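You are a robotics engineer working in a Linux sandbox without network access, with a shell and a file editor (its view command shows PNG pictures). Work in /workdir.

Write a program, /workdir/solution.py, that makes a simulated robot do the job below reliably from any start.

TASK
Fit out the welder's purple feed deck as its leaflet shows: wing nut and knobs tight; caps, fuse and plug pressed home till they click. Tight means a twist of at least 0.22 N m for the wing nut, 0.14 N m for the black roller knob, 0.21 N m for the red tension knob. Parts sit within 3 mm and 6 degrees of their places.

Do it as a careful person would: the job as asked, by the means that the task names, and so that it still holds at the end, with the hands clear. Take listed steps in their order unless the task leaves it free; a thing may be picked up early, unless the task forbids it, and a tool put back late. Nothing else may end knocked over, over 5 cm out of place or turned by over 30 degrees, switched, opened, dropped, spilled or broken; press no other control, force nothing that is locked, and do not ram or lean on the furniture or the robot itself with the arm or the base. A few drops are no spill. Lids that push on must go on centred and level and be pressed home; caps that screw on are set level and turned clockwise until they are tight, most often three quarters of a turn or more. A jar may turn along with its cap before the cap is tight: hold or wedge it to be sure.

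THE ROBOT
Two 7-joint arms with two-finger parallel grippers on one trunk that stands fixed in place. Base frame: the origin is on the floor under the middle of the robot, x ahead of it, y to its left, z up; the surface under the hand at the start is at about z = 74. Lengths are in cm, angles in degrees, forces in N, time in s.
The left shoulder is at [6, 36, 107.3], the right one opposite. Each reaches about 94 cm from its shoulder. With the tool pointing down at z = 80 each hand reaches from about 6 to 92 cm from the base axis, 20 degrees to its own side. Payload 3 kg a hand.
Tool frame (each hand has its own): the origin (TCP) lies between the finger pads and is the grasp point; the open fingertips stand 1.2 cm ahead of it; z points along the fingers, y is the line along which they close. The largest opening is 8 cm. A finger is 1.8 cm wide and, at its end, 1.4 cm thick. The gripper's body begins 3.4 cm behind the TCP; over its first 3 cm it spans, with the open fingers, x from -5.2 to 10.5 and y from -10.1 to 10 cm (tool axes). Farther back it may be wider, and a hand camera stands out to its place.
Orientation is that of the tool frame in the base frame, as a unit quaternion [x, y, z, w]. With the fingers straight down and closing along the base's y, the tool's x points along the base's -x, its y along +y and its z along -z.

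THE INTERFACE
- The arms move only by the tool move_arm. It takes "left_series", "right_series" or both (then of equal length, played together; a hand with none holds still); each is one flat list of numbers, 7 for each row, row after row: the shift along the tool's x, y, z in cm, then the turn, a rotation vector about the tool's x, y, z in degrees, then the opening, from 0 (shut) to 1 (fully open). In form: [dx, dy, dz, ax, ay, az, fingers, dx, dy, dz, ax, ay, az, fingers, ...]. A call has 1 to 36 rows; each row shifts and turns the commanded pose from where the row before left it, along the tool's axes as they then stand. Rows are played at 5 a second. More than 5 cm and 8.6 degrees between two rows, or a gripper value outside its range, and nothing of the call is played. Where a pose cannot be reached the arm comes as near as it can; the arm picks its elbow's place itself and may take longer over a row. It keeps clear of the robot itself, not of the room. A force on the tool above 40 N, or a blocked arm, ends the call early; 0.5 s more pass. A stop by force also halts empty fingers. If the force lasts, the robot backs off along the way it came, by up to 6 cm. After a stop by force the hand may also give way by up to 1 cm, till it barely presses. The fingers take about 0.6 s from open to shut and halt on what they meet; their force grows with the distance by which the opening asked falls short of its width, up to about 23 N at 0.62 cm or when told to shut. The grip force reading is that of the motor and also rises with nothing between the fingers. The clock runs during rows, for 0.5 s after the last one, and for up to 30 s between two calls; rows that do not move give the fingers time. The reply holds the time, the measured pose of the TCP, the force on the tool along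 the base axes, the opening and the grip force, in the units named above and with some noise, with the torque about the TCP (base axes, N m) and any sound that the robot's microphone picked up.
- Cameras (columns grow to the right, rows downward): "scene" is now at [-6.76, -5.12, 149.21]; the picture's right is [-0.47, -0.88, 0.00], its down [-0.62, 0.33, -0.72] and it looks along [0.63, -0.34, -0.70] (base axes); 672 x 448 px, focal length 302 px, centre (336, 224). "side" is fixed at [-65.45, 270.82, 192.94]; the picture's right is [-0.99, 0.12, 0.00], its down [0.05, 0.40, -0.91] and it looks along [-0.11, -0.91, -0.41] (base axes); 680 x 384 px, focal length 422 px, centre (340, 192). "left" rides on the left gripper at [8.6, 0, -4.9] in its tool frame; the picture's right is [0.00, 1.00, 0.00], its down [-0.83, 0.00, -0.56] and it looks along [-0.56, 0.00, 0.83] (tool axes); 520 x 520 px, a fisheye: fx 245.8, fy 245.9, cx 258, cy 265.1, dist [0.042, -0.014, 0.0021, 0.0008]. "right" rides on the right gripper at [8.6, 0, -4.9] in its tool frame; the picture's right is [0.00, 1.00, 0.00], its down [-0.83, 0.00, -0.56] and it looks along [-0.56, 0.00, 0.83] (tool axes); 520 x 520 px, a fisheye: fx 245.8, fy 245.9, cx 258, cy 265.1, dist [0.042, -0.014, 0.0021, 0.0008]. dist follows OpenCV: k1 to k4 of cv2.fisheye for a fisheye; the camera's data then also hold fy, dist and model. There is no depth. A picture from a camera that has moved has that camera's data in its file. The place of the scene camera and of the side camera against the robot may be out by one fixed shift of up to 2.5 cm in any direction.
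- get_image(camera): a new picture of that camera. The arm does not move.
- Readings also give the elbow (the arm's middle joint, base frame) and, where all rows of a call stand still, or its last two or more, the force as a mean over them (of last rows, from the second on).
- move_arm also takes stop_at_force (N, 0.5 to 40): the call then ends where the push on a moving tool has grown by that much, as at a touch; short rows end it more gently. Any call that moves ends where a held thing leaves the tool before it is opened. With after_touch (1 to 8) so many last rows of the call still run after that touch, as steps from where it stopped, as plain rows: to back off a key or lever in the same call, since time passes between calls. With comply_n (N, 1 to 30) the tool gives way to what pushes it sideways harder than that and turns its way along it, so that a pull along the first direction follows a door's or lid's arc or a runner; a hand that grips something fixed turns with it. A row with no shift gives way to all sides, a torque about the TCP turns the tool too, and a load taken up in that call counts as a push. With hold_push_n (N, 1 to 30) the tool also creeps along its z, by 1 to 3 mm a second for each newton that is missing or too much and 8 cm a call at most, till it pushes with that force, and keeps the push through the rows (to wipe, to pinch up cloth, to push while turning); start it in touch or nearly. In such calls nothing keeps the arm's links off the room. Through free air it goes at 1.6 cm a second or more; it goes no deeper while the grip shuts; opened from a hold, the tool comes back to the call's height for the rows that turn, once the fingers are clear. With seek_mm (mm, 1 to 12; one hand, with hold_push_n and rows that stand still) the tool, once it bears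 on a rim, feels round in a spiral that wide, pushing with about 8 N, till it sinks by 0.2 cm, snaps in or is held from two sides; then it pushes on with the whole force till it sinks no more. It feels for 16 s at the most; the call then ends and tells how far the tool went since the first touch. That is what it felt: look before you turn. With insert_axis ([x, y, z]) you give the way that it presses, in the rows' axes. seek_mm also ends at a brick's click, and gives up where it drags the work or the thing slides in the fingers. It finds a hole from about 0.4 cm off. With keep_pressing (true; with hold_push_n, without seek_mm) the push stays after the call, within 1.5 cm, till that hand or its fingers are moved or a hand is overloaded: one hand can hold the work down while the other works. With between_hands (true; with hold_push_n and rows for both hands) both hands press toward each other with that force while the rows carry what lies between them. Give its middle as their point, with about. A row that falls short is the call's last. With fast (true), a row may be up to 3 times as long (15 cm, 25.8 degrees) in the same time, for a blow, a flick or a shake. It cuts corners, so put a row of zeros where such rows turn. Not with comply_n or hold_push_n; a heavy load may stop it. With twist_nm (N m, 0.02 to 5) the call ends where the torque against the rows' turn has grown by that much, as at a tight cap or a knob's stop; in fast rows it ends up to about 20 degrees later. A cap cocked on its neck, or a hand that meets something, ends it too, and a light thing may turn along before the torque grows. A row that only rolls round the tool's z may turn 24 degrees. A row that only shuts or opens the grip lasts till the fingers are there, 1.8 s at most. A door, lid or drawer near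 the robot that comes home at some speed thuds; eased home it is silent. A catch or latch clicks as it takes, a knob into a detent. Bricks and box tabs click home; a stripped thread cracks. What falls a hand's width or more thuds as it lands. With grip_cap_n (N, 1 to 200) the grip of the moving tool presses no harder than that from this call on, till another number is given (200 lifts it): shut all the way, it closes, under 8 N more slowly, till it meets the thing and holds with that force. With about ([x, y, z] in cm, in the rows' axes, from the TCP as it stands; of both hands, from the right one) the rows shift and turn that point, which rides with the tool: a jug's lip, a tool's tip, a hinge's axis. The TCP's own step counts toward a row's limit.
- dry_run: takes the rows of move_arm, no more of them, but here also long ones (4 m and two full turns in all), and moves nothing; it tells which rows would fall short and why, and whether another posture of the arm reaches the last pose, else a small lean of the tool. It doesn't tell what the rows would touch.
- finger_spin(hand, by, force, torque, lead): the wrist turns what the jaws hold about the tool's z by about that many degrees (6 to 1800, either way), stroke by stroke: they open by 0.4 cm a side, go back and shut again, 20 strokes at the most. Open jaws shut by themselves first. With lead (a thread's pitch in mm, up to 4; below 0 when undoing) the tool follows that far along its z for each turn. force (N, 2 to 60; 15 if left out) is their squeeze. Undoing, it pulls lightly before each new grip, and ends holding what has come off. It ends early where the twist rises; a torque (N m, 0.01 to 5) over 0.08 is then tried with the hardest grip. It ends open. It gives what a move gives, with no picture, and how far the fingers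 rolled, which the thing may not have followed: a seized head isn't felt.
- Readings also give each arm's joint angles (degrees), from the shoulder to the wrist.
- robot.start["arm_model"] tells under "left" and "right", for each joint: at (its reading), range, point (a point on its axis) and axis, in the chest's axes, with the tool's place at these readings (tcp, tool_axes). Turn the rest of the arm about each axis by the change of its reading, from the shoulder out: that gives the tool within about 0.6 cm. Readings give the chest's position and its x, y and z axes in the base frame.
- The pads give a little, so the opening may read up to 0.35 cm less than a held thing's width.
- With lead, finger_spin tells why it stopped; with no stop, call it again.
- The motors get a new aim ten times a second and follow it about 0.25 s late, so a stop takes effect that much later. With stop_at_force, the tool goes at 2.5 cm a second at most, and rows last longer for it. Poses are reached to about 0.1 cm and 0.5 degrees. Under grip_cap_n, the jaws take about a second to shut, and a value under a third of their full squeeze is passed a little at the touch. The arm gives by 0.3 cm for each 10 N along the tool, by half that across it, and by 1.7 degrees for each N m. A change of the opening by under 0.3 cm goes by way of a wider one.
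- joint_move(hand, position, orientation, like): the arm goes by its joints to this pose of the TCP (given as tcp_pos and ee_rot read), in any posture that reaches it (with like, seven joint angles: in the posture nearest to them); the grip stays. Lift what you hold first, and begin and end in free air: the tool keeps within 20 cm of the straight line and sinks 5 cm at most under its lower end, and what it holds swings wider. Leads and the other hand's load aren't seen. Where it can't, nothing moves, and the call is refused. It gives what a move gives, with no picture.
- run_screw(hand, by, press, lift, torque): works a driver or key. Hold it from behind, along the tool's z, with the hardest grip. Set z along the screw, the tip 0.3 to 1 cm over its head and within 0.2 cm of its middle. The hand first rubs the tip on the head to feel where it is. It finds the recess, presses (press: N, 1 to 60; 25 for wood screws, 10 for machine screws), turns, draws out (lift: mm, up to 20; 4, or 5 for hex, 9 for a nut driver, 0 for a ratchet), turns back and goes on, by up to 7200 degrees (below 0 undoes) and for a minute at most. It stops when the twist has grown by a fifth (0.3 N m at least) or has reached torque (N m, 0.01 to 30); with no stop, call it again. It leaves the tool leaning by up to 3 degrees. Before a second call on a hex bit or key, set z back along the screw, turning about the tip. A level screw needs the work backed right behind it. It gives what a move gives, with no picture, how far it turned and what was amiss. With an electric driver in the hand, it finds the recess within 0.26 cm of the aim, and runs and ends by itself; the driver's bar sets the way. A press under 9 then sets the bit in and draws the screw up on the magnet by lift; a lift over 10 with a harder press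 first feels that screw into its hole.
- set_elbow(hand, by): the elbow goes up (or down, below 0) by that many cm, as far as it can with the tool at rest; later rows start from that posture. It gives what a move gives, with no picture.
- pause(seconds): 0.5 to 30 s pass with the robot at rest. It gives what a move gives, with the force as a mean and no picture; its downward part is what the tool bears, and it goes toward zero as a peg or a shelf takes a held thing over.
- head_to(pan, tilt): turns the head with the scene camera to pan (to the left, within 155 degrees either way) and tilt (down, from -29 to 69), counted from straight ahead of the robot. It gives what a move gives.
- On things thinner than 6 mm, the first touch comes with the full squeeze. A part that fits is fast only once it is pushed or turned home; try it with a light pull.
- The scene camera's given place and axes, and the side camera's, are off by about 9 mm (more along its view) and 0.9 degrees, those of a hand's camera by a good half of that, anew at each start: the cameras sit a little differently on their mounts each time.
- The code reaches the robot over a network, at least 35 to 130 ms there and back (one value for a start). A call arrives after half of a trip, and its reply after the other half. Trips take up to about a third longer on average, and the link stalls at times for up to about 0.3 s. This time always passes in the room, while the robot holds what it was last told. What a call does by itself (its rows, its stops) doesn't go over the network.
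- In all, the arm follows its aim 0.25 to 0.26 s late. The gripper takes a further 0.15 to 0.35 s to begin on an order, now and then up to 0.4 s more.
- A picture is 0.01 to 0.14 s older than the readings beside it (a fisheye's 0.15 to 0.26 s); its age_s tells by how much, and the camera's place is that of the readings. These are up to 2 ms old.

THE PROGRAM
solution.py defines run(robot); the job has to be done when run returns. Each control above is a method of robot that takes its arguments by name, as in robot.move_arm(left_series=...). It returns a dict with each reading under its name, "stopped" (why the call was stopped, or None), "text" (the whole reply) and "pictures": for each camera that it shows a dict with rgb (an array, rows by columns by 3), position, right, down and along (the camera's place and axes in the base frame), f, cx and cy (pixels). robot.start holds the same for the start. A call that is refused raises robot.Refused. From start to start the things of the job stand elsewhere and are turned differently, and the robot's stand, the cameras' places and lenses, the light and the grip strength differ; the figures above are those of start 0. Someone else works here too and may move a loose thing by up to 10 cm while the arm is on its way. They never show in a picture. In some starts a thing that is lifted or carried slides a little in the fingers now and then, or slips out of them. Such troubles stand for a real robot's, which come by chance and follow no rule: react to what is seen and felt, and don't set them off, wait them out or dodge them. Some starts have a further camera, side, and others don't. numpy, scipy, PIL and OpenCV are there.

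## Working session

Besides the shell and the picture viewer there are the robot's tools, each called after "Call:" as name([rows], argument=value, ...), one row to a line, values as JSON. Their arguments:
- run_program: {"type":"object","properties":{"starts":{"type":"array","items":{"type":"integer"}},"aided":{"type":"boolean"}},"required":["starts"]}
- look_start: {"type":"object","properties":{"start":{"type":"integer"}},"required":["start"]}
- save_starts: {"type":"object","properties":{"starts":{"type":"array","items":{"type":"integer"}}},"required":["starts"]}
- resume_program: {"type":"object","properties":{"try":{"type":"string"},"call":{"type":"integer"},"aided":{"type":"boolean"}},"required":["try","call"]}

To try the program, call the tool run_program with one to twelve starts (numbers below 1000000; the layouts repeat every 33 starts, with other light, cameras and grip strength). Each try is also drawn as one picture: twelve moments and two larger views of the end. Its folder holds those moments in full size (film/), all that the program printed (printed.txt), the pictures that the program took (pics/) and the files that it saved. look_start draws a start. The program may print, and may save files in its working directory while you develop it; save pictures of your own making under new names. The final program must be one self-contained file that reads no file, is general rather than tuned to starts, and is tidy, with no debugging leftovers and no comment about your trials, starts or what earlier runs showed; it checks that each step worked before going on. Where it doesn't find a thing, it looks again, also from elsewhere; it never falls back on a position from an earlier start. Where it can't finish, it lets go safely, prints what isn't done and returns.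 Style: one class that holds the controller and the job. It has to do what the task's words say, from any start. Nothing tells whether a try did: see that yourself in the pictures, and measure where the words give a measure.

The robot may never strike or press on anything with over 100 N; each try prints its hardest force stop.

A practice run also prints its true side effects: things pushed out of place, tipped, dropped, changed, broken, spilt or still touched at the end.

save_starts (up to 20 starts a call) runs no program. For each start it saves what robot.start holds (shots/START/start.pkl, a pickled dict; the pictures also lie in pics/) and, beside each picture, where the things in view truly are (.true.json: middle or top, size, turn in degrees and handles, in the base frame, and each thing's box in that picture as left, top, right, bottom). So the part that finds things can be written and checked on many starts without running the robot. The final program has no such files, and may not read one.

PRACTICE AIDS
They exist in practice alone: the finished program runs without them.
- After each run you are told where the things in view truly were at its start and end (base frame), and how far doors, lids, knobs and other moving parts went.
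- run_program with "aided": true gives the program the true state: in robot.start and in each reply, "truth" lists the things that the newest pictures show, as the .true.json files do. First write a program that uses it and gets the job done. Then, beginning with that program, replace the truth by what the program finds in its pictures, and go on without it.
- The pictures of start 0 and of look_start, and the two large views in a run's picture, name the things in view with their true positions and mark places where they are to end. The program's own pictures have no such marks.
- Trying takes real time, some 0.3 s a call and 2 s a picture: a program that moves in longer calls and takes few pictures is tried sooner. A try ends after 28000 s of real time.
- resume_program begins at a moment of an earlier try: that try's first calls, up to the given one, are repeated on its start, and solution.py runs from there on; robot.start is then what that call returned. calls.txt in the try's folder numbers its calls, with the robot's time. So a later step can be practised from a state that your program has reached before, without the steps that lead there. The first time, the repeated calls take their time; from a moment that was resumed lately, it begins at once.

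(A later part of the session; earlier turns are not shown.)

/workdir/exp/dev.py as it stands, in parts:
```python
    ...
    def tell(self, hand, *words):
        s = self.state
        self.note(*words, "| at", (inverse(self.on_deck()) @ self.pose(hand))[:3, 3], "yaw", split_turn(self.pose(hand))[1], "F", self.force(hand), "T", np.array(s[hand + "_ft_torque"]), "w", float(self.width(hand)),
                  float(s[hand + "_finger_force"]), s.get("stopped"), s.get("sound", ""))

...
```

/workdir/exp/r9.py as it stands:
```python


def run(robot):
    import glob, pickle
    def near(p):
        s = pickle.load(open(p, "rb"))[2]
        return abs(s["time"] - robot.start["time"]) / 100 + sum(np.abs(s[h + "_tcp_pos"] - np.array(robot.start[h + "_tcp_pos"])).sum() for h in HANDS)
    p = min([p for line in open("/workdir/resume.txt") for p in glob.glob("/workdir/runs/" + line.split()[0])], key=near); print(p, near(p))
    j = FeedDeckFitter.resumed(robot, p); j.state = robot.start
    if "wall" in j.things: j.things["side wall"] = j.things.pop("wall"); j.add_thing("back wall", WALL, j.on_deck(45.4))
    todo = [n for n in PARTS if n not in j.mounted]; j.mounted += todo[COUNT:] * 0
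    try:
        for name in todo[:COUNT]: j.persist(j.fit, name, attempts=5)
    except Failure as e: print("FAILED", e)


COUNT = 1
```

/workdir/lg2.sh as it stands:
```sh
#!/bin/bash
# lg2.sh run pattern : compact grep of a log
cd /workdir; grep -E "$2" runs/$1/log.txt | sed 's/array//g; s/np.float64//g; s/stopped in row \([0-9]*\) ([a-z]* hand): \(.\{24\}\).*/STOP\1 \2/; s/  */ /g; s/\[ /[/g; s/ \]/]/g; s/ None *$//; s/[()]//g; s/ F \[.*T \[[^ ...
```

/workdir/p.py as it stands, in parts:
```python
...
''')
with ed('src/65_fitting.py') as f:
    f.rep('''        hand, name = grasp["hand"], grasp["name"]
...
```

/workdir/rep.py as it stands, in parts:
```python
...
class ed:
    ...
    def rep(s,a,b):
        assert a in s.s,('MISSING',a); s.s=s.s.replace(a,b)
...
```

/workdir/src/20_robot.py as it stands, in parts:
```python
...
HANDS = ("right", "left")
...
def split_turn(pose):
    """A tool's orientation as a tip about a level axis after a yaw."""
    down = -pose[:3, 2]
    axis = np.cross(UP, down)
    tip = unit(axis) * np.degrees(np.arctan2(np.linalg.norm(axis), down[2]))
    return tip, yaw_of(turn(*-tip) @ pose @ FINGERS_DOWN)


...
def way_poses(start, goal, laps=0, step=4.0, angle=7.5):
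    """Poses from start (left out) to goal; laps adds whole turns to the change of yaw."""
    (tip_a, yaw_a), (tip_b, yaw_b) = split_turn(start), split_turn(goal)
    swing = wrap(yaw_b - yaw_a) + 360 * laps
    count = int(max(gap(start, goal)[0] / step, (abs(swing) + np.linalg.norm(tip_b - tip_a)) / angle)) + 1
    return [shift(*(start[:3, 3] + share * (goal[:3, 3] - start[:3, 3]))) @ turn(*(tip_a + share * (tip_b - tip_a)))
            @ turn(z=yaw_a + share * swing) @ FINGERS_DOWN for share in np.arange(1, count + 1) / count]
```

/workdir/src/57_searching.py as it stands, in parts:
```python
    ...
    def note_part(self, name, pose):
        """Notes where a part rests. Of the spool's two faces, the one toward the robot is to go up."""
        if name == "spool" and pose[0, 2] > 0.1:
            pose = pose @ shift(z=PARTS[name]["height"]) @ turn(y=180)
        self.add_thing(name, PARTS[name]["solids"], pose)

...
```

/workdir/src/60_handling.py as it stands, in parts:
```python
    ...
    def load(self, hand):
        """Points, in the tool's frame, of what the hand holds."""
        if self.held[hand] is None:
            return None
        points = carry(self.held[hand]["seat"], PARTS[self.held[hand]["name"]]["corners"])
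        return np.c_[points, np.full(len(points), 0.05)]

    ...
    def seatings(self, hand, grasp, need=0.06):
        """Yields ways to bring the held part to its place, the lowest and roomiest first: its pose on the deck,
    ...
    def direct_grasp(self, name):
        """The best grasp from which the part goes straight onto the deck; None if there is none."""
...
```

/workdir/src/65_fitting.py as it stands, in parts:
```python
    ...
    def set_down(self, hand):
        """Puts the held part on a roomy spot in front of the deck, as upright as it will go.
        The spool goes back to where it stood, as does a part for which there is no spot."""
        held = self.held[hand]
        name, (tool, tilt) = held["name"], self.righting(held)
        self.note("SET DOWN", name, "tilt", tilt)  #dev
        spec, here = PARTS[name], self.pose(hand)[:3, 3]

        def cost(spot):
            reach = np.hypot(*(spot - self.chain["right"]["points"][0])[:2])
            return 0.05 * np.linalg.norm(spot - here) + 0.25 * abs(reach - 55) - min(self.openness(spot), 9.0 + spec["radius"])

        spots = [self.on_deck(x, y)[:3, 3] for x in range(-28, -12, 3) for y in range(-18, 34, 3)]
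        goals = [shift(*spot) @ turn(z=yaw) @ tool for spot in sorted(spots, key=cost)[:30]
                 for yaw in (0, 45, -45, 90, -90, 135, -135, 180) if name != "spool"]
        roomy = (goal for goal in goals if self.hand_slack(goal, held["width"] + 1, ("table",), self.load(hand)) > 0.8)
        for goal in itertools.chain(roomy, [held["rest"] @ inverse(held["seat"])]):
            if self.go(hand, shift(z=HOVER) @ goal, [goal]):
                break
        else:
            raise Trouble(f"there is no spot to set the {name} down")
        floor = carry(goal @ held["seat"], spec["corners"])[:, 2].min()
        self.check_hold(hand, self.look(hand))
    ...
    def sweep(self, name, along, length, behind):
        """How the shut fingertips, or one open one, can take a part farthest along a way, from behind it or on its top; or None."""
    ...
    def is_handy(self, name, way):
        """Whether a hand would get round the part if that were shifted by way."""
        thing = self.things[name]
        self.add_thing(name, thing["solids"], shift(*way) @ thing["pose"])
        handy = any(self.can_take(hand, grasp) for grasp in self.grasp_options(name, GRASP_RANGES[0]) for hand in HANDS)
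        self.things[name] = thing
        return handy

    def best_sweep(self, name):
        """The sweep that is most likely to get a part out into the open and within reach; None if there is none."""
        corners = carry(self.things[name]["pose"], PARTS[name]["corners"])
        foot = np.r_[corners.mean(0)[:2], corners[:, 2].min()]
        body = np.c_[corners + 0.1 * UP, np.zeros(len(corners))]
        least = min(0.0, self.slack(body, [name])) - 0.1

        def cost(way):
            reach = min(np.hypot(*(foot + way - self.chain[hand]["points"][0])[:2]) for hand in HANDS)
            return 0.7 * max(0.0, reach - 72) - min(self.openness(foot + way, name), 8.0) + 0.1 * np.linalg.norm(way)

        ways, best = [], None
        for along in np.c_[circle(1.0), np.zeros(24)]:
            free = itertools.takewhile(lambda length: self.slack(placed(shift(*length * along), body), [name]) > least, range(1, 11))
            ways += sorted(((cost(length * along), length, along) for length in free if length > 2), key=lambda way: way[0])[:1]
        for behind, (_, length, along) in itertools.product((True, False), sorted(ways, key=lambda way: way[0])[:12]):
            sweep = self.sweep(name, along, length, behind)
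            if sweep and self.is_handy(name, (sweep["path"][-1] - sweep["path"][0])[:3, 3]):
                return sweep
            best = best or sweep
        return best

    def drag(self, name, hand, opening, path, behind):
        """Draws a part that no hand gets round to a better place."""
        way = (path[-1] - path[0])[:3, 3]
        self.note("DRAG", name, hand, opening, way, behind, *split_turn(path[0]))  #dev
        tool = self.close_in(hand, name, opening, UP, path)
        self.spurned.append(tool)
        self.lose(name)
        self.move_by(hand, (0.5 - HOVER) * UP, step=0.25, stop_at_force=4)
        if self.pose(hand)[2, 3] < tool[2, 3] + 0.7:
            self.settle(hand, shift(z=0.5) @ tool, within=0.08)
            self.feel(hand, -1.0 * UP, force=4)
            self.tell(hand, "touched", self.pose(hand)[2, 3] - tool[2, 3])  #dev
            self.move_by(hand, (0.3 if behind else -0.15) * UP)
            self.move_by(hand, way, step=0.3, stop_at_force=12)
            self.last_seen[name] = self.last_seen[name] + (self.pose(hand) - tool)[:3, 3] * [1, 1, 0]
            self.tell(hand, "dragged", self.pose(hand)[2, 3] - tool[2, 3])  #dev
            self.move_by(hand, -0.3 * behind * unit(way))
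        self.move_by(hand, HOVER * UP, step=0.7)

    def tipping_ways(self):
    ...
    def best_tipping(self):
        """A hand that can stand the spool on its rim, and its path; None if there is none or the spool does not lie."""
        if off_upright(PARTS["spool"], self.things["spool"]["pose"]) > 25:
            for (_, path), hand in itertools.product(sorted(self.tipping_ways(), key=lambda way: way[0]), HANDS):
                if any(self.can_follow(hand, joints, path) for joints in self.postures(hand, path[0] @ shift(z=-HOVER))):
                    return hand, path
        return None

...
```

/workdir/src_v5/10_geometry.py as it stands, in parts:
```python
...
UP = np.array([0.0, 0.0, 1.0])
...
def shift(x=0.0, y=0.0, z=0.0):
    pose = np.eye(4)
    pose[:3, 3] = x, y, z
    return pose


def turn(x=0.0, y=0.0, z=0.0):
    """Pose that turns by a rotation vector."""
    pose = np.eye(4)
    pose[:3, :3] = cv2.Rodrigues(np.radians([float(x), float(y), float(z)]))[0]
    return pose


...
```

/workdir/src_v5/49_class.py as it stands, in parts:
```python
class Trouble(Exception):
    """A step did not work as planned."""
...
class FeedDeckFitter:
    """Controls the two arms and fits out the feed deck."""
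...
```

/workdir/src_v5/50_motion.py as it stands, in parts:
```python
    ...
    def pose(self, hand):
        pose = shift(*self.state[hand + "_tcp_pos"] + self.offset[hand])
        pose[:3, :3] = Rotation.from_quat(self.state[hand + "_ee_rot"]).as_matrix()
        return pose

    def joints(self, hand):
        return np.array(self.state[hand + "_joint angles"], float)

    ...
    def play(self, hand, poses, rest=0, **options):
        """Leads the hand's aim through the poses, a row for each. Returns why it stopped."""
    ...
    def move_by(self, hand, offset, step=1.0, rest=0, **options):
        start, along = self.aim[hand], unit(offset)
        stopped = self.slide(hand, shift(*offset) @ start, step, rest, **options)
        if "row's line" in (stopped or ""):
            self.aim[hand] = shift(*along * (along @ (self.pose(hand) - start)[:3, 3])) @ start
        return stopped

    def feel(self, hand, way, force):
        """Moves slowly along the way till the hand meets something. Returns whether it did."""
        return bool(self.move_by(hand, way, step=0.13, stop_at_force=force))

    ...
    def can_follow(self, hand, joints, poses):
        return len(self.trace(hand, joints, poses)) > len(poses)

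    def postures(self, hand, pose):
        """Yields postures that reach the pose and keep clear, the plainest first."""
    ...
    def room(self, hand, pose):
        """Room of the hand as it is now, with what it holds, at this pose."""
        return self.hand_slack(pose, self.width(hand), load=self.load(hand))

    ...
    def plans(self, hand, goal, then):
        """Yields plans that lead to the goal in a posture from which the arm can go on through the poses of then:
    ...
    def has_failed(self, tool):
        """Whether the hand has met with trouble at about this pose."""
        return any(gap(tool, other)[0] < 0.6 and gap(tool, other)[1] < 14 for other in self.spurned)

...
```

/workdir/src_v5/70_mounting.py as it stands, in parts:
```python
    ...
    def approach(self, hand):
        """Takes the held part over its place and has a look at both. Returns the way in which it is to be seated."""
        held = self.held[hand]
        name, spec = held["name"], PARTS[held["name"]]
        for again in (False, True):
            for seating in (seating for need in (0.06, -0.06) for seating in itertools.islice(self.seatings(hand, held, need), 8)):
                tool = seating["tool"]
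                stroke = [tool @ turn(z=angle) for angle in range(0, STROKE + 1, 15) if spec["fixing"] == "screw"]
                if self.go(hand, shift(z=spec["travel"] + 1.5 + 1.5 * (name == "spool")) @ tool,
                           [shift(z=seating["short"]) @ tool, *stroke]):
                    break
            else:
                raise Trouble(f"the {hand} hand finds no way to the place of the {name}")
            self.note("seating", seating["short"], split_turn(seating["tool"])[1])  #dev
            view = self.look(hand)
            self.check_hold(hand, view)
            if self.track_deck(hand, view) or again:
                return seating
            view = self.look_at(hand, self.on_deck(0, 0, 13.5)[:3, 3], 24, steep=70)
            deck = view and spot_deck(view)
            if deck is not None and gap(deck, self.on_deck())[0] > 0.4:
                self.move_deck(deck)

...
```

```bash
cd /workdir; for s in 14 26 17 31; do echo == $s; sed -n '/TESTDROP\|NATURAL/,$p' runs/046_start$s/log.txt > /tmp/l.txt; grep -E 'TESTDROP|NATURAL|TIP|TAKE|TROUBLE|DRAG|SEARCH spool|SPY|SET|ASTRAY|REFUSED' /tmp/l.txt | sed 's/array//g; s/  */ /g; s/[()]//g; s/ T \[.*w 5.0. [0-9.]*//' | cut -c1-170 | head -17; done
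```

```text
== 14
[129] 241.9 TESTDROP spool 0.69 33 1 | at [ 0.19 20.67 26.18] yaw -21.59 F [-0.09 -0.14 -0.13] T [-0.01 0.02 0.01] w 7.98 0.10 None 
[135] 249.3 SEARCH spool [ 0.23 11.78 5. ] 19 0.83 8, [ 0.03, 0.04, -0.06], 172 [ 4.99, 33.62, -0.2 ], 76.0, 172
[135] 249.3 DRAG spool right 0.00 [ 4.5 -7.79 0. ] False [ 0. -0. 0.] -60.00
[156] 298.3 SEARCH spool [ 9.48 25.77 1. ] 19 0.84 9, [ 0.06, 0.11, -0.04], 171 [ 5.59, 32.11, -0.3 ], 83.0, 171
[156] 298.3 DRAG spool left 0.00 [-2.6 1.5 0. ] True [ 6. 10.39 -0. ] 60.00
[173] 339.5 SEARCH spool [ 2.97 33.47 1. ] 19 0.88 9, [-0.02, 0.04, -0. ], 171 [ 3.89, 33.02, -0.2 ], 84.0, 171
[173] 339.5 DRAG spool right 0.00 [3. 0. 0.] False [ 0. -0. 0.] 0.00
[192] 387.1 SEARCH spool [ 7. 33. 1.] 19 0.96 9, [ 0.07, 0.03, -0.05], 171 [ 3.99, 33.02, -0.2 ], 84.0, 171
[192] 387.1 DRAG spool right 0.00 [3. 0. 0.] False [ 0. -0. 0.] 90.00
[211] 441.0 SEARCH spool [ 6.85 32.93 1. ] 19 0.96 9, [ 0.06, 0.04, -0.05], 171 [ 3.99, 33.02, -0.2 ], 84.0, 171
[211] 441.0 DRAG spool right 0.00 [ 2.9 -0.78 0. ] True [ 8.85 -26.63 0. ] -101.79
[236] 506.1 SEARCH spool [ 6.79 32.19 1. ] 19 0.96 8, [ 0.05, 0.04, -0.01], 172 [ 5.89, 32.51, -0.3 ], 83.0, 172
[236] 506.1 DRAG spool right 0.00 [ 2.59 -9.66 0. ] False [ 0. -0. 0.] -75.00
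[240] 528.2 ASTRAY right [ 17.1 -46.5 -11.3 153.7 -8.5 72.5 16.5]
[262] 569.8 SEARCH spool [ 8.37 22.93 1. ] 19 0.82 8, [0.01, 0.04, 0.03], 172 [ 5.89, 32.51, -0.3 ], 83.0, 172
[262] 569.8 DRAG spool right 0.00 [ 2.59 -9.66 0. ] False [ 0. -0. 0.] 15.00
[282] 621.7 SEARCH spool [ 8.31 22.97 1. ] 19 0.82 8, [0.03, 0.08, 0.02], 172 [ 5.89, 32.51, -0.3 ], 83.0, 172
== 26
[122] 229.4 TESTDROP spool 0.17 33 1 | at [-0.41 25.37 24.33] yaw 89.84 F [-0.05 0. 0.18] T [-0.03 0.02 0. ] w 8.02 0.10 None 
[130] 242.7 SEARCH spool [-0.44 25.39 1.61] 19 0.85 3, [ 0.01, 0.05, -0.09], 2 [ 9.33, 34.31, -0.09], 23.0, 2
[130] 242.7 DRAG spool right 0.00 [ 1.29 -4.83 0. ] False [ 0. -0. 0.] -75.00
[152] 298.3 SEARCH spool [10.74 29.62 1.01] 19 0.81 0, [-0.07, 0.02, -0.06], 0 [ 9.43, 33.71, 0.01], 23.0, 0
[152] 298.3 DRAG spool right 0.00 [ 1.04 -3.86 0. ] False [ 0. -0. 0.] -75.00
[174] 351.0 SEARCH spool [10.61 29.84 1.01] 19 0.91 0, [-0.08, -0. , -0.04], 0 [ 9.93, 31.81, 0.01], 28.0, 0
[174] 351.0 DRAG spool right 0.00 [-2.12 2.12 0. ] True [ 8.49 -8.49 0. ] -45.00
[198] 409.7 SEARCH spool [ 7.9 33.99 1.01] 19 0.91 0, [-0.01, 0.04, -0.06], 0 [ 8.03, 33.41, 0.01], 31.0, 0
[198] 409.7 DRAG spool right 0.00 [ 2. -3.46 0. ] False [ 0. -0. 0.] -60.00
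[223] 465.7 SEARCH spool [10.12 29.85 1.01] 19 0.92 0, [ 0.01, 0.02, -0.05], 0 [ 8.93, 32.31, 0.01], 30.0, 0
[223] 465.7 DRAG spool right 0.00 [ 3.86 -1.04 0. ] True [ 26.36 -18.32 0. ] 78.23
[248] 520.6 SEARCH spool [12.76 31.28 1.01] 19 0.86 0, [-0.05, 0.01, -0.07], 0 [12.03, 32.01, 0.01], 32.0, 0
[248] 520.6 DRAG spool left 0.00 [-4. 0. 0.] True [ 0. -0. 0.] -90.00
[269] 569.2 SEARCH spool [ 8.11 32.13 1.01] 19 0.92 0, [-0.04, 0. , -0.07], 0 [ 8.43, 32.11, 0.01], 31.0, 0
[269] 569.2 DRAG spool right 0.00 [ 1.5 -2.6 0. ] False [ 0. -0. 0.] -60.00
[291] 622.4 SEARCH spool [ 9.93 29.7 1.01] 19 0.85 0, [-0.02, -0.02, -0.08], 0 [ 9.13, 31.21, 0.01], 30.0, 0
[291] 622.4 DRAG spool right 0.00 [-0.78 2.9 0. ] True [ 0. -0. 0.] 105.00
== 17
[141] 257.1 TESTDROP spool 0.17 32 1 | at [-0.21 25.23 23.81] yaw -86.19 F [ 0.39 0.04 -0.19] T [ 0.01 -0.02 -0.02] w 8.01 0.00 None 
[147] 265.5 SEARCH spool [-0.22 24.97 1.57] 19 0.82 0, [ 0.05, 0.01, -0.04], 180 [14.82, 37.59, 1.17], 19.0, 180
[147] 265.5 DRAG spool left 0.00 [-1.5 2.6 0. ] True [17.71 -7.22 0. ] 28.41
[168] 315.7 SEARCH spool [13.3 40.16 0.97] 19 0.84 0, [ 0.04, 0.04, -0.05], 180 [13.82, 39.59, 1.17], 21.0, 180
[168] 315.7 DRAG spool left 0.00 [-0.52 1.93 0. ] True [ 15.23 -11.56 0. ] 13.41
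[186] 358.2 SEARCH spool [13.36 41.45 0.97] 19 0.84 0, [-0.05, -0. , -0.04], 180 [13.93, 40.79, 1.17], 22.0, 180
[186] 358.2 TROUBLE no hand gets round the spool
[192] 379.7 SEARCH spool [13.94 40.81 0.97] 19 0.81 0, [-0.03, -0. , -0.07], 180 [13.93, 40.79, 1.17], 22.0, 180
[192] 379.7 TROUBLE no hand gets round the spool
[198] 404.5 SEARCH spool [13.91 40.81 0.97] 19 0.85 0, [-0.04, -0. , -0.05], 180 [13.93, 40.79, 1.17], 22.0, 180
[198] 404.5 TROUBLE no hand gets round the spool
[204] 429.4 SEARCH spool [13.93 40.81 0.97] 19 0.83 0, [-0.02, 0.01, -0.07], 180 [13.93, 40.79, 1.17], 22.0, 180
[204] 429.4 TROUBLE no hand gets round the spool
[210] 451.5 SEARCH spool [13.91 40.8 0.97] 19 0.84 0, [-0.04, -0.01, -0.05], 180 [13.93, 40.79, 1.17], 22.0, 180
[210] 451.5 TROUBLE no hand gets round the spool
== 31
[131] 254.3 TESTDROP spool 0.60 32 1 | at [ 0.24 16.82 23.81] yaw -33.71 F [ 0.2 -0.01 0.12] T [ 0. -0.01 0.01] w 8.00 0.00 None 
[139] 268.1 SEARCH spool [ 0.21 13.76 5. ] 19 0.81 0, [-0.02, 0.09, -0.1 ], 0 [10.27, 22.19, -0.01], 4.0, 0
[139] 268.1 TIP UP right [-35.02 -35.2 0. ] 134.92
[147] 290.7 SPY [10.27, 22.19, -0.01], 4.0, 0 | at [ 6.78 25.63 3.39] yaw 135.18 F [ 1. -0.1 0.8] T [ 0. 0. -0.01] w 4.96 0.00 None 
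[148] 297.9 SPY [15.37, 17.29, -2.01], 46.0, 90 | at [15.18 17.24 9.91] yaw 134.88 F [0.05 0.17 0.03] T [0.02 0. 0. ] w 4.96 0.10 None 
[157] 315.6 SEARCH spool [10.29 22.14 0.99] 19 0.87 90, [ 0.04, 0.04, -0.06], 90 [15.37, 17.29, -2.01], 46.0, 90
[157] 315.6 TAKE spool right lean 0 yaw 45.72 opening 5.60 turns False
[170] 347.5 TROUBLE the right hand finds no way to the place of the spool
[170] 347.5 SET DOWN spool tilt 0.00
[185] 377.7 SEARCH spool [15.44 17.26 0.99] 19 0.81 90, [ 0.01, 0.03, -0. ], 90 [15.37, 17.29, -2.01], 46.0, 90
[185] 377.7 TAKE spool right lean 0 yaw 45.88 opening 5.61 turns False
[196] 403.4 TROUBLE the right hand finds no way to the place of the spool
[196] 403.4 SET DOWN spool tilt 0.00
[211] 433.9 SEARCH spool [15.44 17.25 0.99] 19 0.81 90, [-0.02, 0.01, -0.01], 90 [15.27, 17.19, -1.91], 46.0, 90
[211] 433.9 TAKE spool right lean 0 yaw 45.85 opening 5.61 turns False
[220] 456.6 TROUBLE the right hand finds no way to the place of the spool
[220] 456.6 SET DOWN spool tilt 0.00
```

```bash
cd /workdir; ls runs/046_start31/*.pkl; grep -v picture runs/046_start31/log.txt | sed -n '/TAKE spool right lean 0 yaw 45.72/,/SET DOWN/p' | cut -c1-200; cat > t77.py <<'EOF'
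from offj import *
j=FeedDeckFitter.__new__(FeedDeckFitter); n,keep,j.state,T=pickle.load(open(sorted(glob.glob('runs/046_start31/ck_lost*'))[-1],'rb')); j.__dict__.update(keep); j.note=print
t=T['blue wire spool']; print(t['centre'],t['yaw'],j.parked)
j.note_part('spool',shift(*t['centre'])@turn(z=t['yaw']+90)@turn(y=-90)@shift(z=-2.2))
g=j.direct_grasp('spool'); print(g['hand'],split_turn(g['tool'])); h=g['hand']
j.things.pop('spool'); j.held[h]=dict(g,seen=g['seat']); j.aim[h]=shift(z=3)@g['tool']; j.state[h+'_joint angles']=next(j.postures(h,j.aim[h])); j.state[h+'_width']=4.4; print(j.joints(h))
for s in itertools.islice(j.seatings(h,j.held[h]),8):
    goal=shift(z=8.95)@s['tool']; then=[shift(z=s['short'])@s['tool']]
    P=list(j.postures(h,goal)); print(round(split_turn(goal)[1]),s['short'],len(P),[j.can_follow(h,q,then) for q in P],j.room(h,goal),next(j.plans(h,goal,then),None) is not None, P[:1])
EOF
python3 t77.py
```

```text
runs/046_start31/ck_flat.pkl
runs/046_start31/ck_lost_spool131.pkl
runs/046_start31/ck_lost_spool149.pkl
runs/046_start31/ck_lost_spool177.pkl
runs/046_start31/ck_lost_spool203.pkl
runs/046_start31/ck_lost_spool227.pkl
runs/046_start31/ck_lost_spool252.pkl
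runs/046_start31/ck_surveyed.pkl
runs/046_start31/log.pkl
[157] 315.6 TAKE spool right lean 0 yaw 45.72 opening 5.60 turns False
[162] 337.1 refit spool [16.95 15.74  4.96] moved 0.05 yaw 37.67 share 0.66 miss (array([-0.  ,  0.01, -0.06]), 90)
[167] 345.2 shut [ 0.01  0.   -0.04] | at [14.77 16.68  8.48] yaw 45.65 F [-0.38 -0.19  0.11] T [-0.1   0.03 -0.01] w 4.39 39.10 None 
[169] 346.0 hold spool moved [-0.04  0.01  0.01] [-0. -0.  0.] share 0.64 true-held (array([-0.01,  0.02, -0.05]), 90)
[170] 347.5 TROUBLE the right hand finds no way to the place of the spool
[170] 347.5 SET DOWN spool tilt 0.00
[80.1, -3.6, 78.9] 45.0 {'left'}
right (array([ 0., -0.,  0.]), np.float64(45.0))
[ 23.39  67.98  -0.06  41.91   0.06  70.1  -21.62]
-165 5.15 6 [True, True, True, True, True, True] 2.0220699434514433 False [array([  43.5 ,   59.06,   -0.03,   71.89,  -70.37,  111.12, -135.34])]
```

```bash
cd /workdir && cat > /tmp/p1.py <<'EOF'
from rep import *
with ed('src/70_mounting.py') as f:
    f.rep('''            else:
                raise Trouble(f"the {hand} hand finds no way to the place of the {name}")''','''            else:
                self.spurned.append(held["tool"])
                raise Trouble(f"the {hand} hand finds no way to the place of the {name}")''')
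with ed('src/65_fitting.py') as f:
    f.rep(''' if name != "spool"]''',''' if name != "spool" or self.has_failed(held["tool"])]''')
    f.rep('''        The spool goes back to where it stood, as does a part for which there is no spot."""''','''        The spool, which might roll, rather goes back to where it stood, as does a part for which there is no spot."""''')
    f.rep('''        """Whether a hand would get round the part if that were shifted by way."""''','''        """Whether a hand would get hold of the part if that were shifted by way."""''')
    f.rep('''for hand in HANDS)
        self.things[name] = thing
''','''for hand in HANDS) \\
            or name == "spool" and self.best_tipping() is not None
        self.things[name] = thing
''')
    f.rep('''        ways, best = [], None
''','''        ways, sweeps = [], []
''')
    f.rep('''            if sweep and self.is_handy(name, (sweep["path"][-1] - sweep["path"][0])[:3, 3]):
                return sweep
            best = best or sweep
        return best
''','''            if sweep is not None:
                way = (sweep["path"][-1] - sweep["path"][0])[:3, 3]
                if self.is_handy(name, way):
                    return sweep
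                sweeps.append((cost(way) - 0.5 * behind, sweep))
        return min(sweeps, key=lambda sweep: sweep[0], default=(0, None))[1]
''')
    f.rep('''            self.feel(hand, -1.0 * UP, force=4)
            self.tell(hand, "touched", self.pose(hand)[2, 3] - tool[2, 3])  #dev
            self.move_by(hand, (0.3 if behind else -0.15) * UP)
            self.move_by(hand, way, step=0.3, stop_at_force=12)
''','''            self.feel(hand, -1.0 * UP, force=4)
            self.tell(hand, "touched", self.pose(hand)[2, 3] - tool[2, 3])  #dev
            if name == "spool" and not behind:
                self.play(hand, way_poses(self.aim[hand], shift(*way) @ self.aim[hand], step=0.3), hold_push_n=14,
                          insert_axis=(-self.aim[hand][2, :3]).tolist())
            else:
                self.move_by(hand, (0.3 if behind else -0.15) * UP)
                self.move_by(hand, way, step=0.3, stop_at_force=12)
''')
EOF
python3 -c "exec(open('/tmp/p1.py').read())"; grep -E "touched|dragged" runs/046_start26/log.txt | head -4 | cut -c1-200;  grep -E "touched|dragged" runs/046_start14/log.txt | head -2 | cut -c1-200; grep -n "TESTDROP" runs/046_start{14,26,31}/log.txt | cut -c1-60
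```

```text
[141] 278.6 touched -0.39 | at [ 9.34 34.57  5.88] yaw -74.79 F [ 0.2  0.8 -0.2] T [ 0.02 -0.01 -0.01] w 0.01 31.20 stopped in row 8 (right hand): the force on the tool changed by as much as was asked
[143] 283.5 dragged -0.45 | at [10.63 29.92  5.82] yaw -74.79 F [ 0.1  0.5 -0.2] T [ 0.   -0.02  0.01] w 0.01 30.40 None 
[163] 329.6 touched -0.20 | at [ 9.41 34.02  5.65] yaw -75.05 F [-0.3  0.5  0.4] T [-0.03  0.01  0.06] w 0.01 31.00 stopped in row 8 (right hand): the force on the tool changed by as much as was asked
[165] 333.9 dragged -0.22 | at [10.5  30.14  5.63] yaw -75.21 F [-0.9  3.3  4.4] T [-0.05  0.01 -0.04] w 0.01 31.20 None 
[143] 272.7 touched -0.50 | at [ 4.85 33.77  6.55] yaw -60.26 F [ 0.1 -0.7  0. ] T [0. 0. 0.] w 0.00 26.60 None 
[145] 280.4 dragged -0.61 | at [ 9.34 26.02  6.44] yaw -60.26 F [ 0.1 -0.3  0.3] T [-0.01  0.03  0.  ] w 0.00 26.40 None 
runs/046_start14/log.txt:80:[129] 241.9 TESTDROP spool 0.69 
runs/046_start26/log.txt:80:[122] 229.4 TESTDROP spool 0.17 
runs/046_start31/log.txt:81:[131] 254.3 TESTDROP spool 0.60 
```

```bash
cd /workdir && python3 - <<'EOF'
from rep import *
with ed('src/65_fitting.py') as f:
    f.rep('''                self.play(hand, way_poses(self.aim[hand], shift(*way) @ self.aim[hand], step=0.3), hold_push_n=14,
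                          insert_axis=(-self.aim[hand][2, :3]).tolist())
''','''                start = self.aim[hand]
                self.play(hand, [start] * 8 + way_poses(start, shift(*way) @ start, step=0.4), hold_push_n=14,
                          insert_axis=(-start[2, :3]).tolist())
''')
EOF
printf '046_start26/ck_flat.pkl\n046_start14/ck_flat.pkl\n046_start31/ck_flat.pkl\n046_start17/ck_flat.pkl\n' > resume.txt; sed -i 's/attempts=5)/attempts=2)/' exp/r9.py; ./build.sh exp/quiet.py exp/dev.py exp/r9.py
```

```text
(no output)
```

Call:
resume_program(try="046_start26", call=122, aided=true)

```text
start 26: the program ran to its end; ended at 490 s after 136 calls; force stops 0; side effects: fj gusset1 was pushed out of place; picture: runs/047_start26/film.png
truly, at the start (base frame, cm): brake washer middle [52.8, 8.2, 75.5], turned -87.0 degrees; blue wire spool middle [59.3, 4.5, 79.5], turned -90.0 degrees; spool washer middle [53.2, 1.0, 75.5], turned -90.0 degrees; spool collar middle [75.0, 2.2, 74.7], turned -65.0 degrees; drive roller middle [38.5, -20.2, 74.6], turned -9.0 degrees; inlet guide middle [61.2, -55.0, 75.6], turned 65.0 degrees; outlet guide middle [72.1, -38.0, 75.6], turned -6.0 degrees; pressure arm middle [56.6, -43.3, 75.3], turned -51.0 degrees; idler bearing middle [46.7, -22.8, 74.4], turned -137.0 degrees; wing nut middle [74.5, -16.9, 75.2], turned -175.0 degrees; black roller knob middle [88.7, -45.9, 74.9], turned -170.0 degrees; yellow bearing cap middle [93.7, -44.1, 74.6], turned 163.0 degrees; green pivot cap middle [77.1, -45.8, 74.6], turned -85.0 degrees; red tension knob middle [36.2, -32.3, 75.3], turned -69.0 degrees; orange fuse middle [68.5, -51.1, 75.3], turned 49.0 degrees; polarity plug middle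 [45.3, -35.1, 75.8], turned -88.0 degrees
truly, at the end (base frame, cm): blue wire spool middle [60.2, -12.7, 82.4], turned -92.0 degrees; spool washer middle [53.2, 1.0, 75.5], turned -90.0 degrees; spool collar middle [75.0, 2.2, 74.7], turned -65.0 degrees; drive roller middle [38.5, -20.2, 74.6], turned -9.0 degrees; inlet guide middle [61.2, -55.0, 75.6], turned 65.0 degrees; outlet guide middle [72.1, -38.0, 75.6], turned -6.0 degrees; pressure arm middle [56.6, -43.3, 75.3], turned -51.0 degrees; idler bearing middle [46.7, -22.8, 74.4], turned -137.0 degrees; wing nut middle [74.5, -16.9, 75.2], turned -175.0 degrees; black roller knob middle [88.7, -45.9, 74.9], turned -170.0 degrees; green pivot cap middle [77.1, -45.8, 74.6], turned -85.0 degrees; red tension knob middle [36.2, -32.3, 75.3], turned -69.0 degrees; orange fuse middle [68.5, -51.1, 75.3], turned 49.0 degrees; polarity plug middle [45.3, -35.1, 75.8], turned -88.0 degrees; feed deck middle [59.7, -21.0, 80.6], turned -90.0 degrees; stop pin middle [57.9, 20.6, 76.9], turned -90.0 degrees
/workdir/runs/046_start26/ck_flat.pkl 0.030000000000001137
```

Call:
resume_program(try="046_start14", call=129, aided=true)

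```text
start 14: the program ran to its end; ended at 420 s after 93 calls; force stops 1, the hardest at 40 N; side effects: none; picture: runs/048_start14/film.png
truly, at the start (base frame, cm): brake washer middle [53.2, 8.5, 75.5], turned -90.0 degrees; blue wire spool middle [59.3, 4.5, 79.5], turned -90.0 degrees; spool washer middle [52.8, 0.7, 75.5], turned -91.0 degrees; spool collar middle [75.1, 3.0, 74.7], turned -179.0 degrees; drive roller middle [73.8, -49.4, 74.6], turned 128.0 degrees; inlet guide middle [73.3, -55.3, 75.6], turned -126.0 degrees; outlet guide middle [61.7, -54.0, 75.6], turned -26.0 degrees; pressure arm middle [71.1, -41.1, 75.3], turned 177.0 degrees; idler bearing middle [79.7, -50.0, 74.4], turned 166.0 degrees; wing nut middle [72.3, 11.8, 75.2], turned -138.0 degrees; black roller knob middle [46.9, -21.1, 74.9], turned 170.0 degrees; yellow bearing cap middle [70.8, -23.0, 74.6], turned 78.0 degrees; green pivot cap middle [35.4, -32.4, 74.6], turned -140.0 degrees; red tension knob middle [51.9, -42.8, 75.3], turned -70.0 degrees; orange fuse middle [60.5, -49.6, 75.3], turned -55.0 degrees; polarity plug middle [59.7, -44.3, 75.8], turned 21.0 degrees
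truly, at the end (base frame, cm): brake washer middle [60.2, -12.8, 80.0], turned -4.0 degrees; blue wire spool middle [60.2, -12.7, 82.4], turned -137.0 degrees; spool washer middle [52.8, 0.7, 75.5], turned -91.0 degrees; spool collar middle [75.1, 3.0, 74.7], turned -179.0 degrees; drive roller middle [73.8, -49.4, 74.6], turned 128.0 degrees; inlet guide middle [73.3, -55.3, 75.6], turned -126.0 degrees; outlet guide middle [61.7, -54.0, 75.6], turned -26.0 degrees; pressure arm middle [71.1, -41.1, 75.3], turned 177.0 degrees; idler bearing middle [79.7, -50.0, 74.4], turned 166.0 degrees; wing nut middle [72.7, 11.7, 75.2], turned -119.0 degrees; yellow bearing cap middle [70.8, -23.0, 74.6], turned 78.0 degrees; green pivot cap middle [35.4, -32.4, 74.6], turned -140.0 degrees; red tension knob middle [51.9, -42.8, 75.3], turned -70.0 degrees; orange fuse middle [60.5, -49.6, 75.3], turned -55.0 degrees; polarity plug middle [59.7, -44.3, 75.8], turned 21.0 degrees; feed deck middle [59.7, -21.0, 80.6], turned -90.0 degrees
/workdir/runs/046_start14/ck_flat.pkl 0.04000000000000109
```

Call:
resume_program(try="046_start31", call=131, aided=true)

```text
start 31: the program ran to its end; ended at 389 s after 68 calls; force stops 0; side effects: none; picture: runs/049_start31/film.png
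truly, at the start (base frame, cm): brake washer middle [58.2, 8.5, 75.5], turned -90.0 degrees; blue wire spool middle [64.3, 4.5, 79.5], turned -90.0 degrees; spool washer middle [58.2, 1.0, 75.5], turned -90.0 degrees; spool collar middle [50.9, -22.4, 74.7], turned 66.0 degrees; drive roller middle [72.0, -40.9, 74.6], turned -157.0 degrees; inlet guide middle [42.6, -25.1, 75.6], turned -161.0 degrees; outlet guide middle [81.0, -48.3, 75.6], turned 176.0 degrees; pressure arm middle [58.8, -46.7, 75.3], turned 145.0 degrees; idler bearing middle [48.9, -58.3, 74.4], turned 12.0 degrees; wing nut middle [44.6, -14.7, 75.2], turned -91.0 degrees; black roller knob middle [78.1, -40.9, 74.9], turned 124.0 degrees; yellow bearing cap middle [50.7, -17.9, 74.6], turned -88.0 degrees; green pivot cap middle [77.6, -52.8, 74.6], turned 173.0 degrees; red tension knob middle [48.4, -49.9, 75.3], turned 121.0 degrees; orange fuse middle [66.5, -56.1, 75.3], turned -40.0 degrees; polarity plug middle [43.2, -42.4, 75.8], turned -39.0 degrees
truly, at the end (base frame, cm): brake washer middle [65.2, -12.8, 80.0], turned 90.0 degrees; blue wire spool middle [65.2, -12.7, 82.4], turned -124.0 degrees; spool washer middle [58.2, 1.0, 75.5], turned -90.0 degrees; spool collar middle [50.9, -22.4, 74.7], turned 66.0 degrees; drive roller middle [72.0, -40.9, 74.6], turned -157.0 degrees; outlet guide middle [81.0, -48.3, 75.6], turned 176.0 degrees; pressure arm middle [58.8, -46.7, 75.3], turned 145.0 degrees; idler bearing middle [48.9, -58.3, 74.4], turned 12.0 degrees; black roller knob middle [78.1, -40.9, 74.9], turned 124.0 degrees; yellow bearing cap middle [50.7, -17.9, 74.6], turned -88.0 degrees; green pivot cap middle [77.6, -52.8, 74.6], turned 173.0 degrees; red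 tension knob middle [48.4, -49.9, 75.3], turned 121.0 degrees; orange fuse middle [66.5, -56.1, 75.3], turned -40.0 degrees; polarity plug middle [43.2, -42.4, 75.8], turned -39.0 degrees; feed deck middle [64.7, -21.0, 80.6], turned -90.0 degrees; stop pin middle [62.9, 20.6, 76.9], turned -90.0 degrees
/workdir/runs/046_start31/ck_flat.pkl 0.08999999999999098
```

```bash
cd /workdir; for r in 047_start26 048_start14 049_start31; do echo == $r; W=175 ./lg2.sh $r 'TIP|TAKE|TROUBLE|DRAG|SEARCH|dragged|DONE' | head -14; grep -B1 -A1 "passed its limit" runs/$r/replies.txt | cut -c1-260; done
```

```text
== 047_start26
[130] 242.8 SEARCH spool [-0.44 25.39 1.61] 19 0.84 2, [0.02, 0.03, -0.09], 2 [9.33, 34.31, -0.09], 23.0, 2
[130] 242.8 DRAG spool right 0.00 [1.29 -4.83 0.] False [0. -0. 0.] -75.00
[143] 278.2 dragged -0.62 | at [10.58 30.3 5.65] yaw -75.05 w 0.01 31.20
[152] 294.3 SEARCH spool [10.69 30. 1.01] 19 0.85 0, [-0.02, -0.02, -0.06], 0 [10.53, 30.81, 0.01], 26.0, 0
[152] 294.3 DRAG spool right 0.00 [2.6 -1.5 0.] True [10.39 -6. 0.] -30.00
[166] 326.6 dragged 0.26 | at [7.54 32.61 1.92] yaw -29.72 w 0.01 31.10
[175] 341.5 SEARCH spool [13. 29.26 1.01] 19 0.86 0, [-0.02, 0.01, -0.09], 0 [12.33, 29.41, 0.01], 25.0, 0
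[175] 341.5 DRAG spool left 0.00 [-2.9 -0.78 0.] True [0. -0. 0.] -75.00
[189] 368.1 dragged 0.02 | at [17.17 30.96 1.44] yaw -74.89 w 0.00 29.40
[197] 379.2 SEARCH spool [9.53 28.89 1.01] 19 0.87 0, [0.01, 0.02, -0.07], 0 [9.93, 28.81, 0.01], 24.0, 0
[197] 379.2 TIP UP left [13.16 -48.19 0.] -165.15
[216] 423.3 SEARCH spool [9.96 28.75 1.01] 19 0.89 90, [-0. , -0.03, -0.04], 90 [17.23, 31.42, 0.01], -75.0, 90
[216] 423.3 TAKE spool left lean 0 yaw -74.92 opening 5.60 turns False
[258] 489.7 DONE spool 0.06 0.81 [-0.11, 0.16, 0.01], 180
== 048_start14
[135] 249.3 SEARCH spool [0.23 11.78 5.] 19 0.85 8, [0.04, 0.07, -0.08], 172 [4.99, 33.62, -0.2], 76.0, 172
[135] 249.3 DRAG spool right 0.00 [4.5 -7.79 0.] False [0. -0. 0.] -60.00
[144] 276.1 dragged -1.42 | at [8.79 27.44 5.66] yaw -60.10 w 1.40 0.10 STOP30 the force on the tool pa
[155] 294.1 SEARCH spool [8.93 27.19 1.] 19 0.88 0, [-0.02, 0.06, -0.02], 180 [8.59, 28.41, 0.], 77.0, 180
[155] 294.1 TIP UP right [54.72 24.61 -0.] -66.12
[177] 342.8 SEARCH spool [8.67 28.41 1.] 19 0.86 90, [-0.02, -0.01, 0.03], 90 [4.89, 34.82, -2.], 27.0, 90
[177] 342.8 TAKE spool right lean 0 yaw 26.77 opening 5.61 turns False
[222] 419.4 DONE spool 0.03 0.86 [-0.02, 0.12, 0.], 180
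[143] move_arm {'right_series': 8, 'stop_at_force': 4} J[51, 60, -18, 66, 18, 56, 92]
[144] move_arm {'right_series': 31, 'hold_push_n': 14, 'insert_axis': [-0.0029454145338369637, 0.004486979386692949, 0.9999855956708613]} J[46, 60, -18, 69, 19, 54, 86] stops so far: 1, the hardest at 40 N stopped in row 30 (right hand): the force on the tool 
[145] move_arm {'right_series': 1} J[46, 60, -18, 69, 19, 54, 86] stops so far: 1, the hardest at 40 N
== 049_start31
[139] 268.3 SEARCH spool [0.21 13.76 5.] 19 0.82 0, [-0.02, 0.09, -0.12], 0 [10.27, 22.19, -0.01], 4.0, 0
[139] 268.3 TIP UP right [-38.43 -31.41 0.] 129.13
[157] 314.8 SEARCH spool [10.27 22.19 0.99] 19 0.85 90, [0.01, 0.03, -0.1], 90 [15.57, 16.39, -2.01], 40.0, 90
[157] 314.8 TAKE spool right lean 0 yaw 40.09 opening 5.61 turns False
[199] 389.2 DONE spool 0.01 0.75 [-0.02, 0.09, -0.01], 180
```

View /workdir/runs/047_start26/film.png

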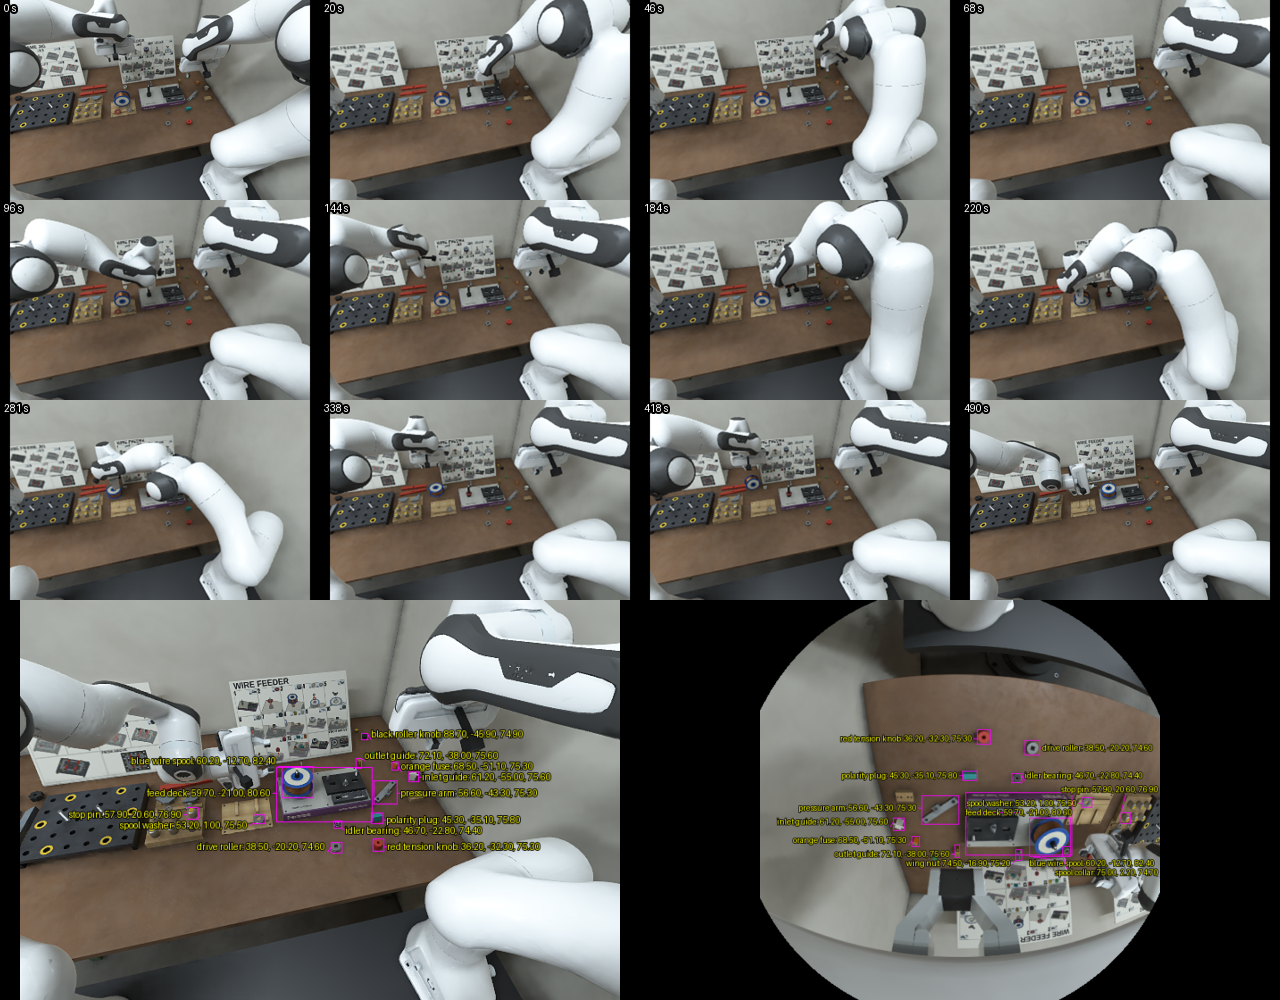

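```bash
cd /workdir && cat final.sh build.sh && wc -l src/*.py && ls v | head -50 && ls runs | tail -5
```

```text
#!/bin/bash
# final.sh [out]: the tidy program without development aids
cd /workdir; out=${1:-solution.py}
cat src/[1-8]*.py | grep -v '#dev$' | sed -E 's/^    (.*)  #dedent$/\1/; s/ as refusal:  #refused/:/' > $out
cat >> $out <<'EOT'


def run(robot):
    FeedDeckFitter(robot).run()
EOT
python3 -m py_compile $out
#!/bin/bash
# usage: build.sh [extra files...]
cd /workdir; cat src/[1-8]*.py "$@" > solution.py; python3 -m py_compile solution.py
   231 src/10_geometry.py
   182 src/20_robot.py
   140 src/30_shapes.py
   205 src/40_vision.py
   214 src/45_finding.py
    36 src/49_class.py
   326 src/50_motion.py
   134 src/55_looking.py
   207 src/57_searching.py
   125 src/60_handling.py
   274 src/65_fitting.py
   195 src/70_mounting.py
   106 src/80_job.py
  2375 total
__pycache__
a.png
b.png
c.png
final.py
final_a.py
l0.png
l1.png
l2.png
o1.txt
o2.txt
t58_0.pkl
t58_1.pkl
046_start5
046_start9
047_start26
048_start14
049_start31
```

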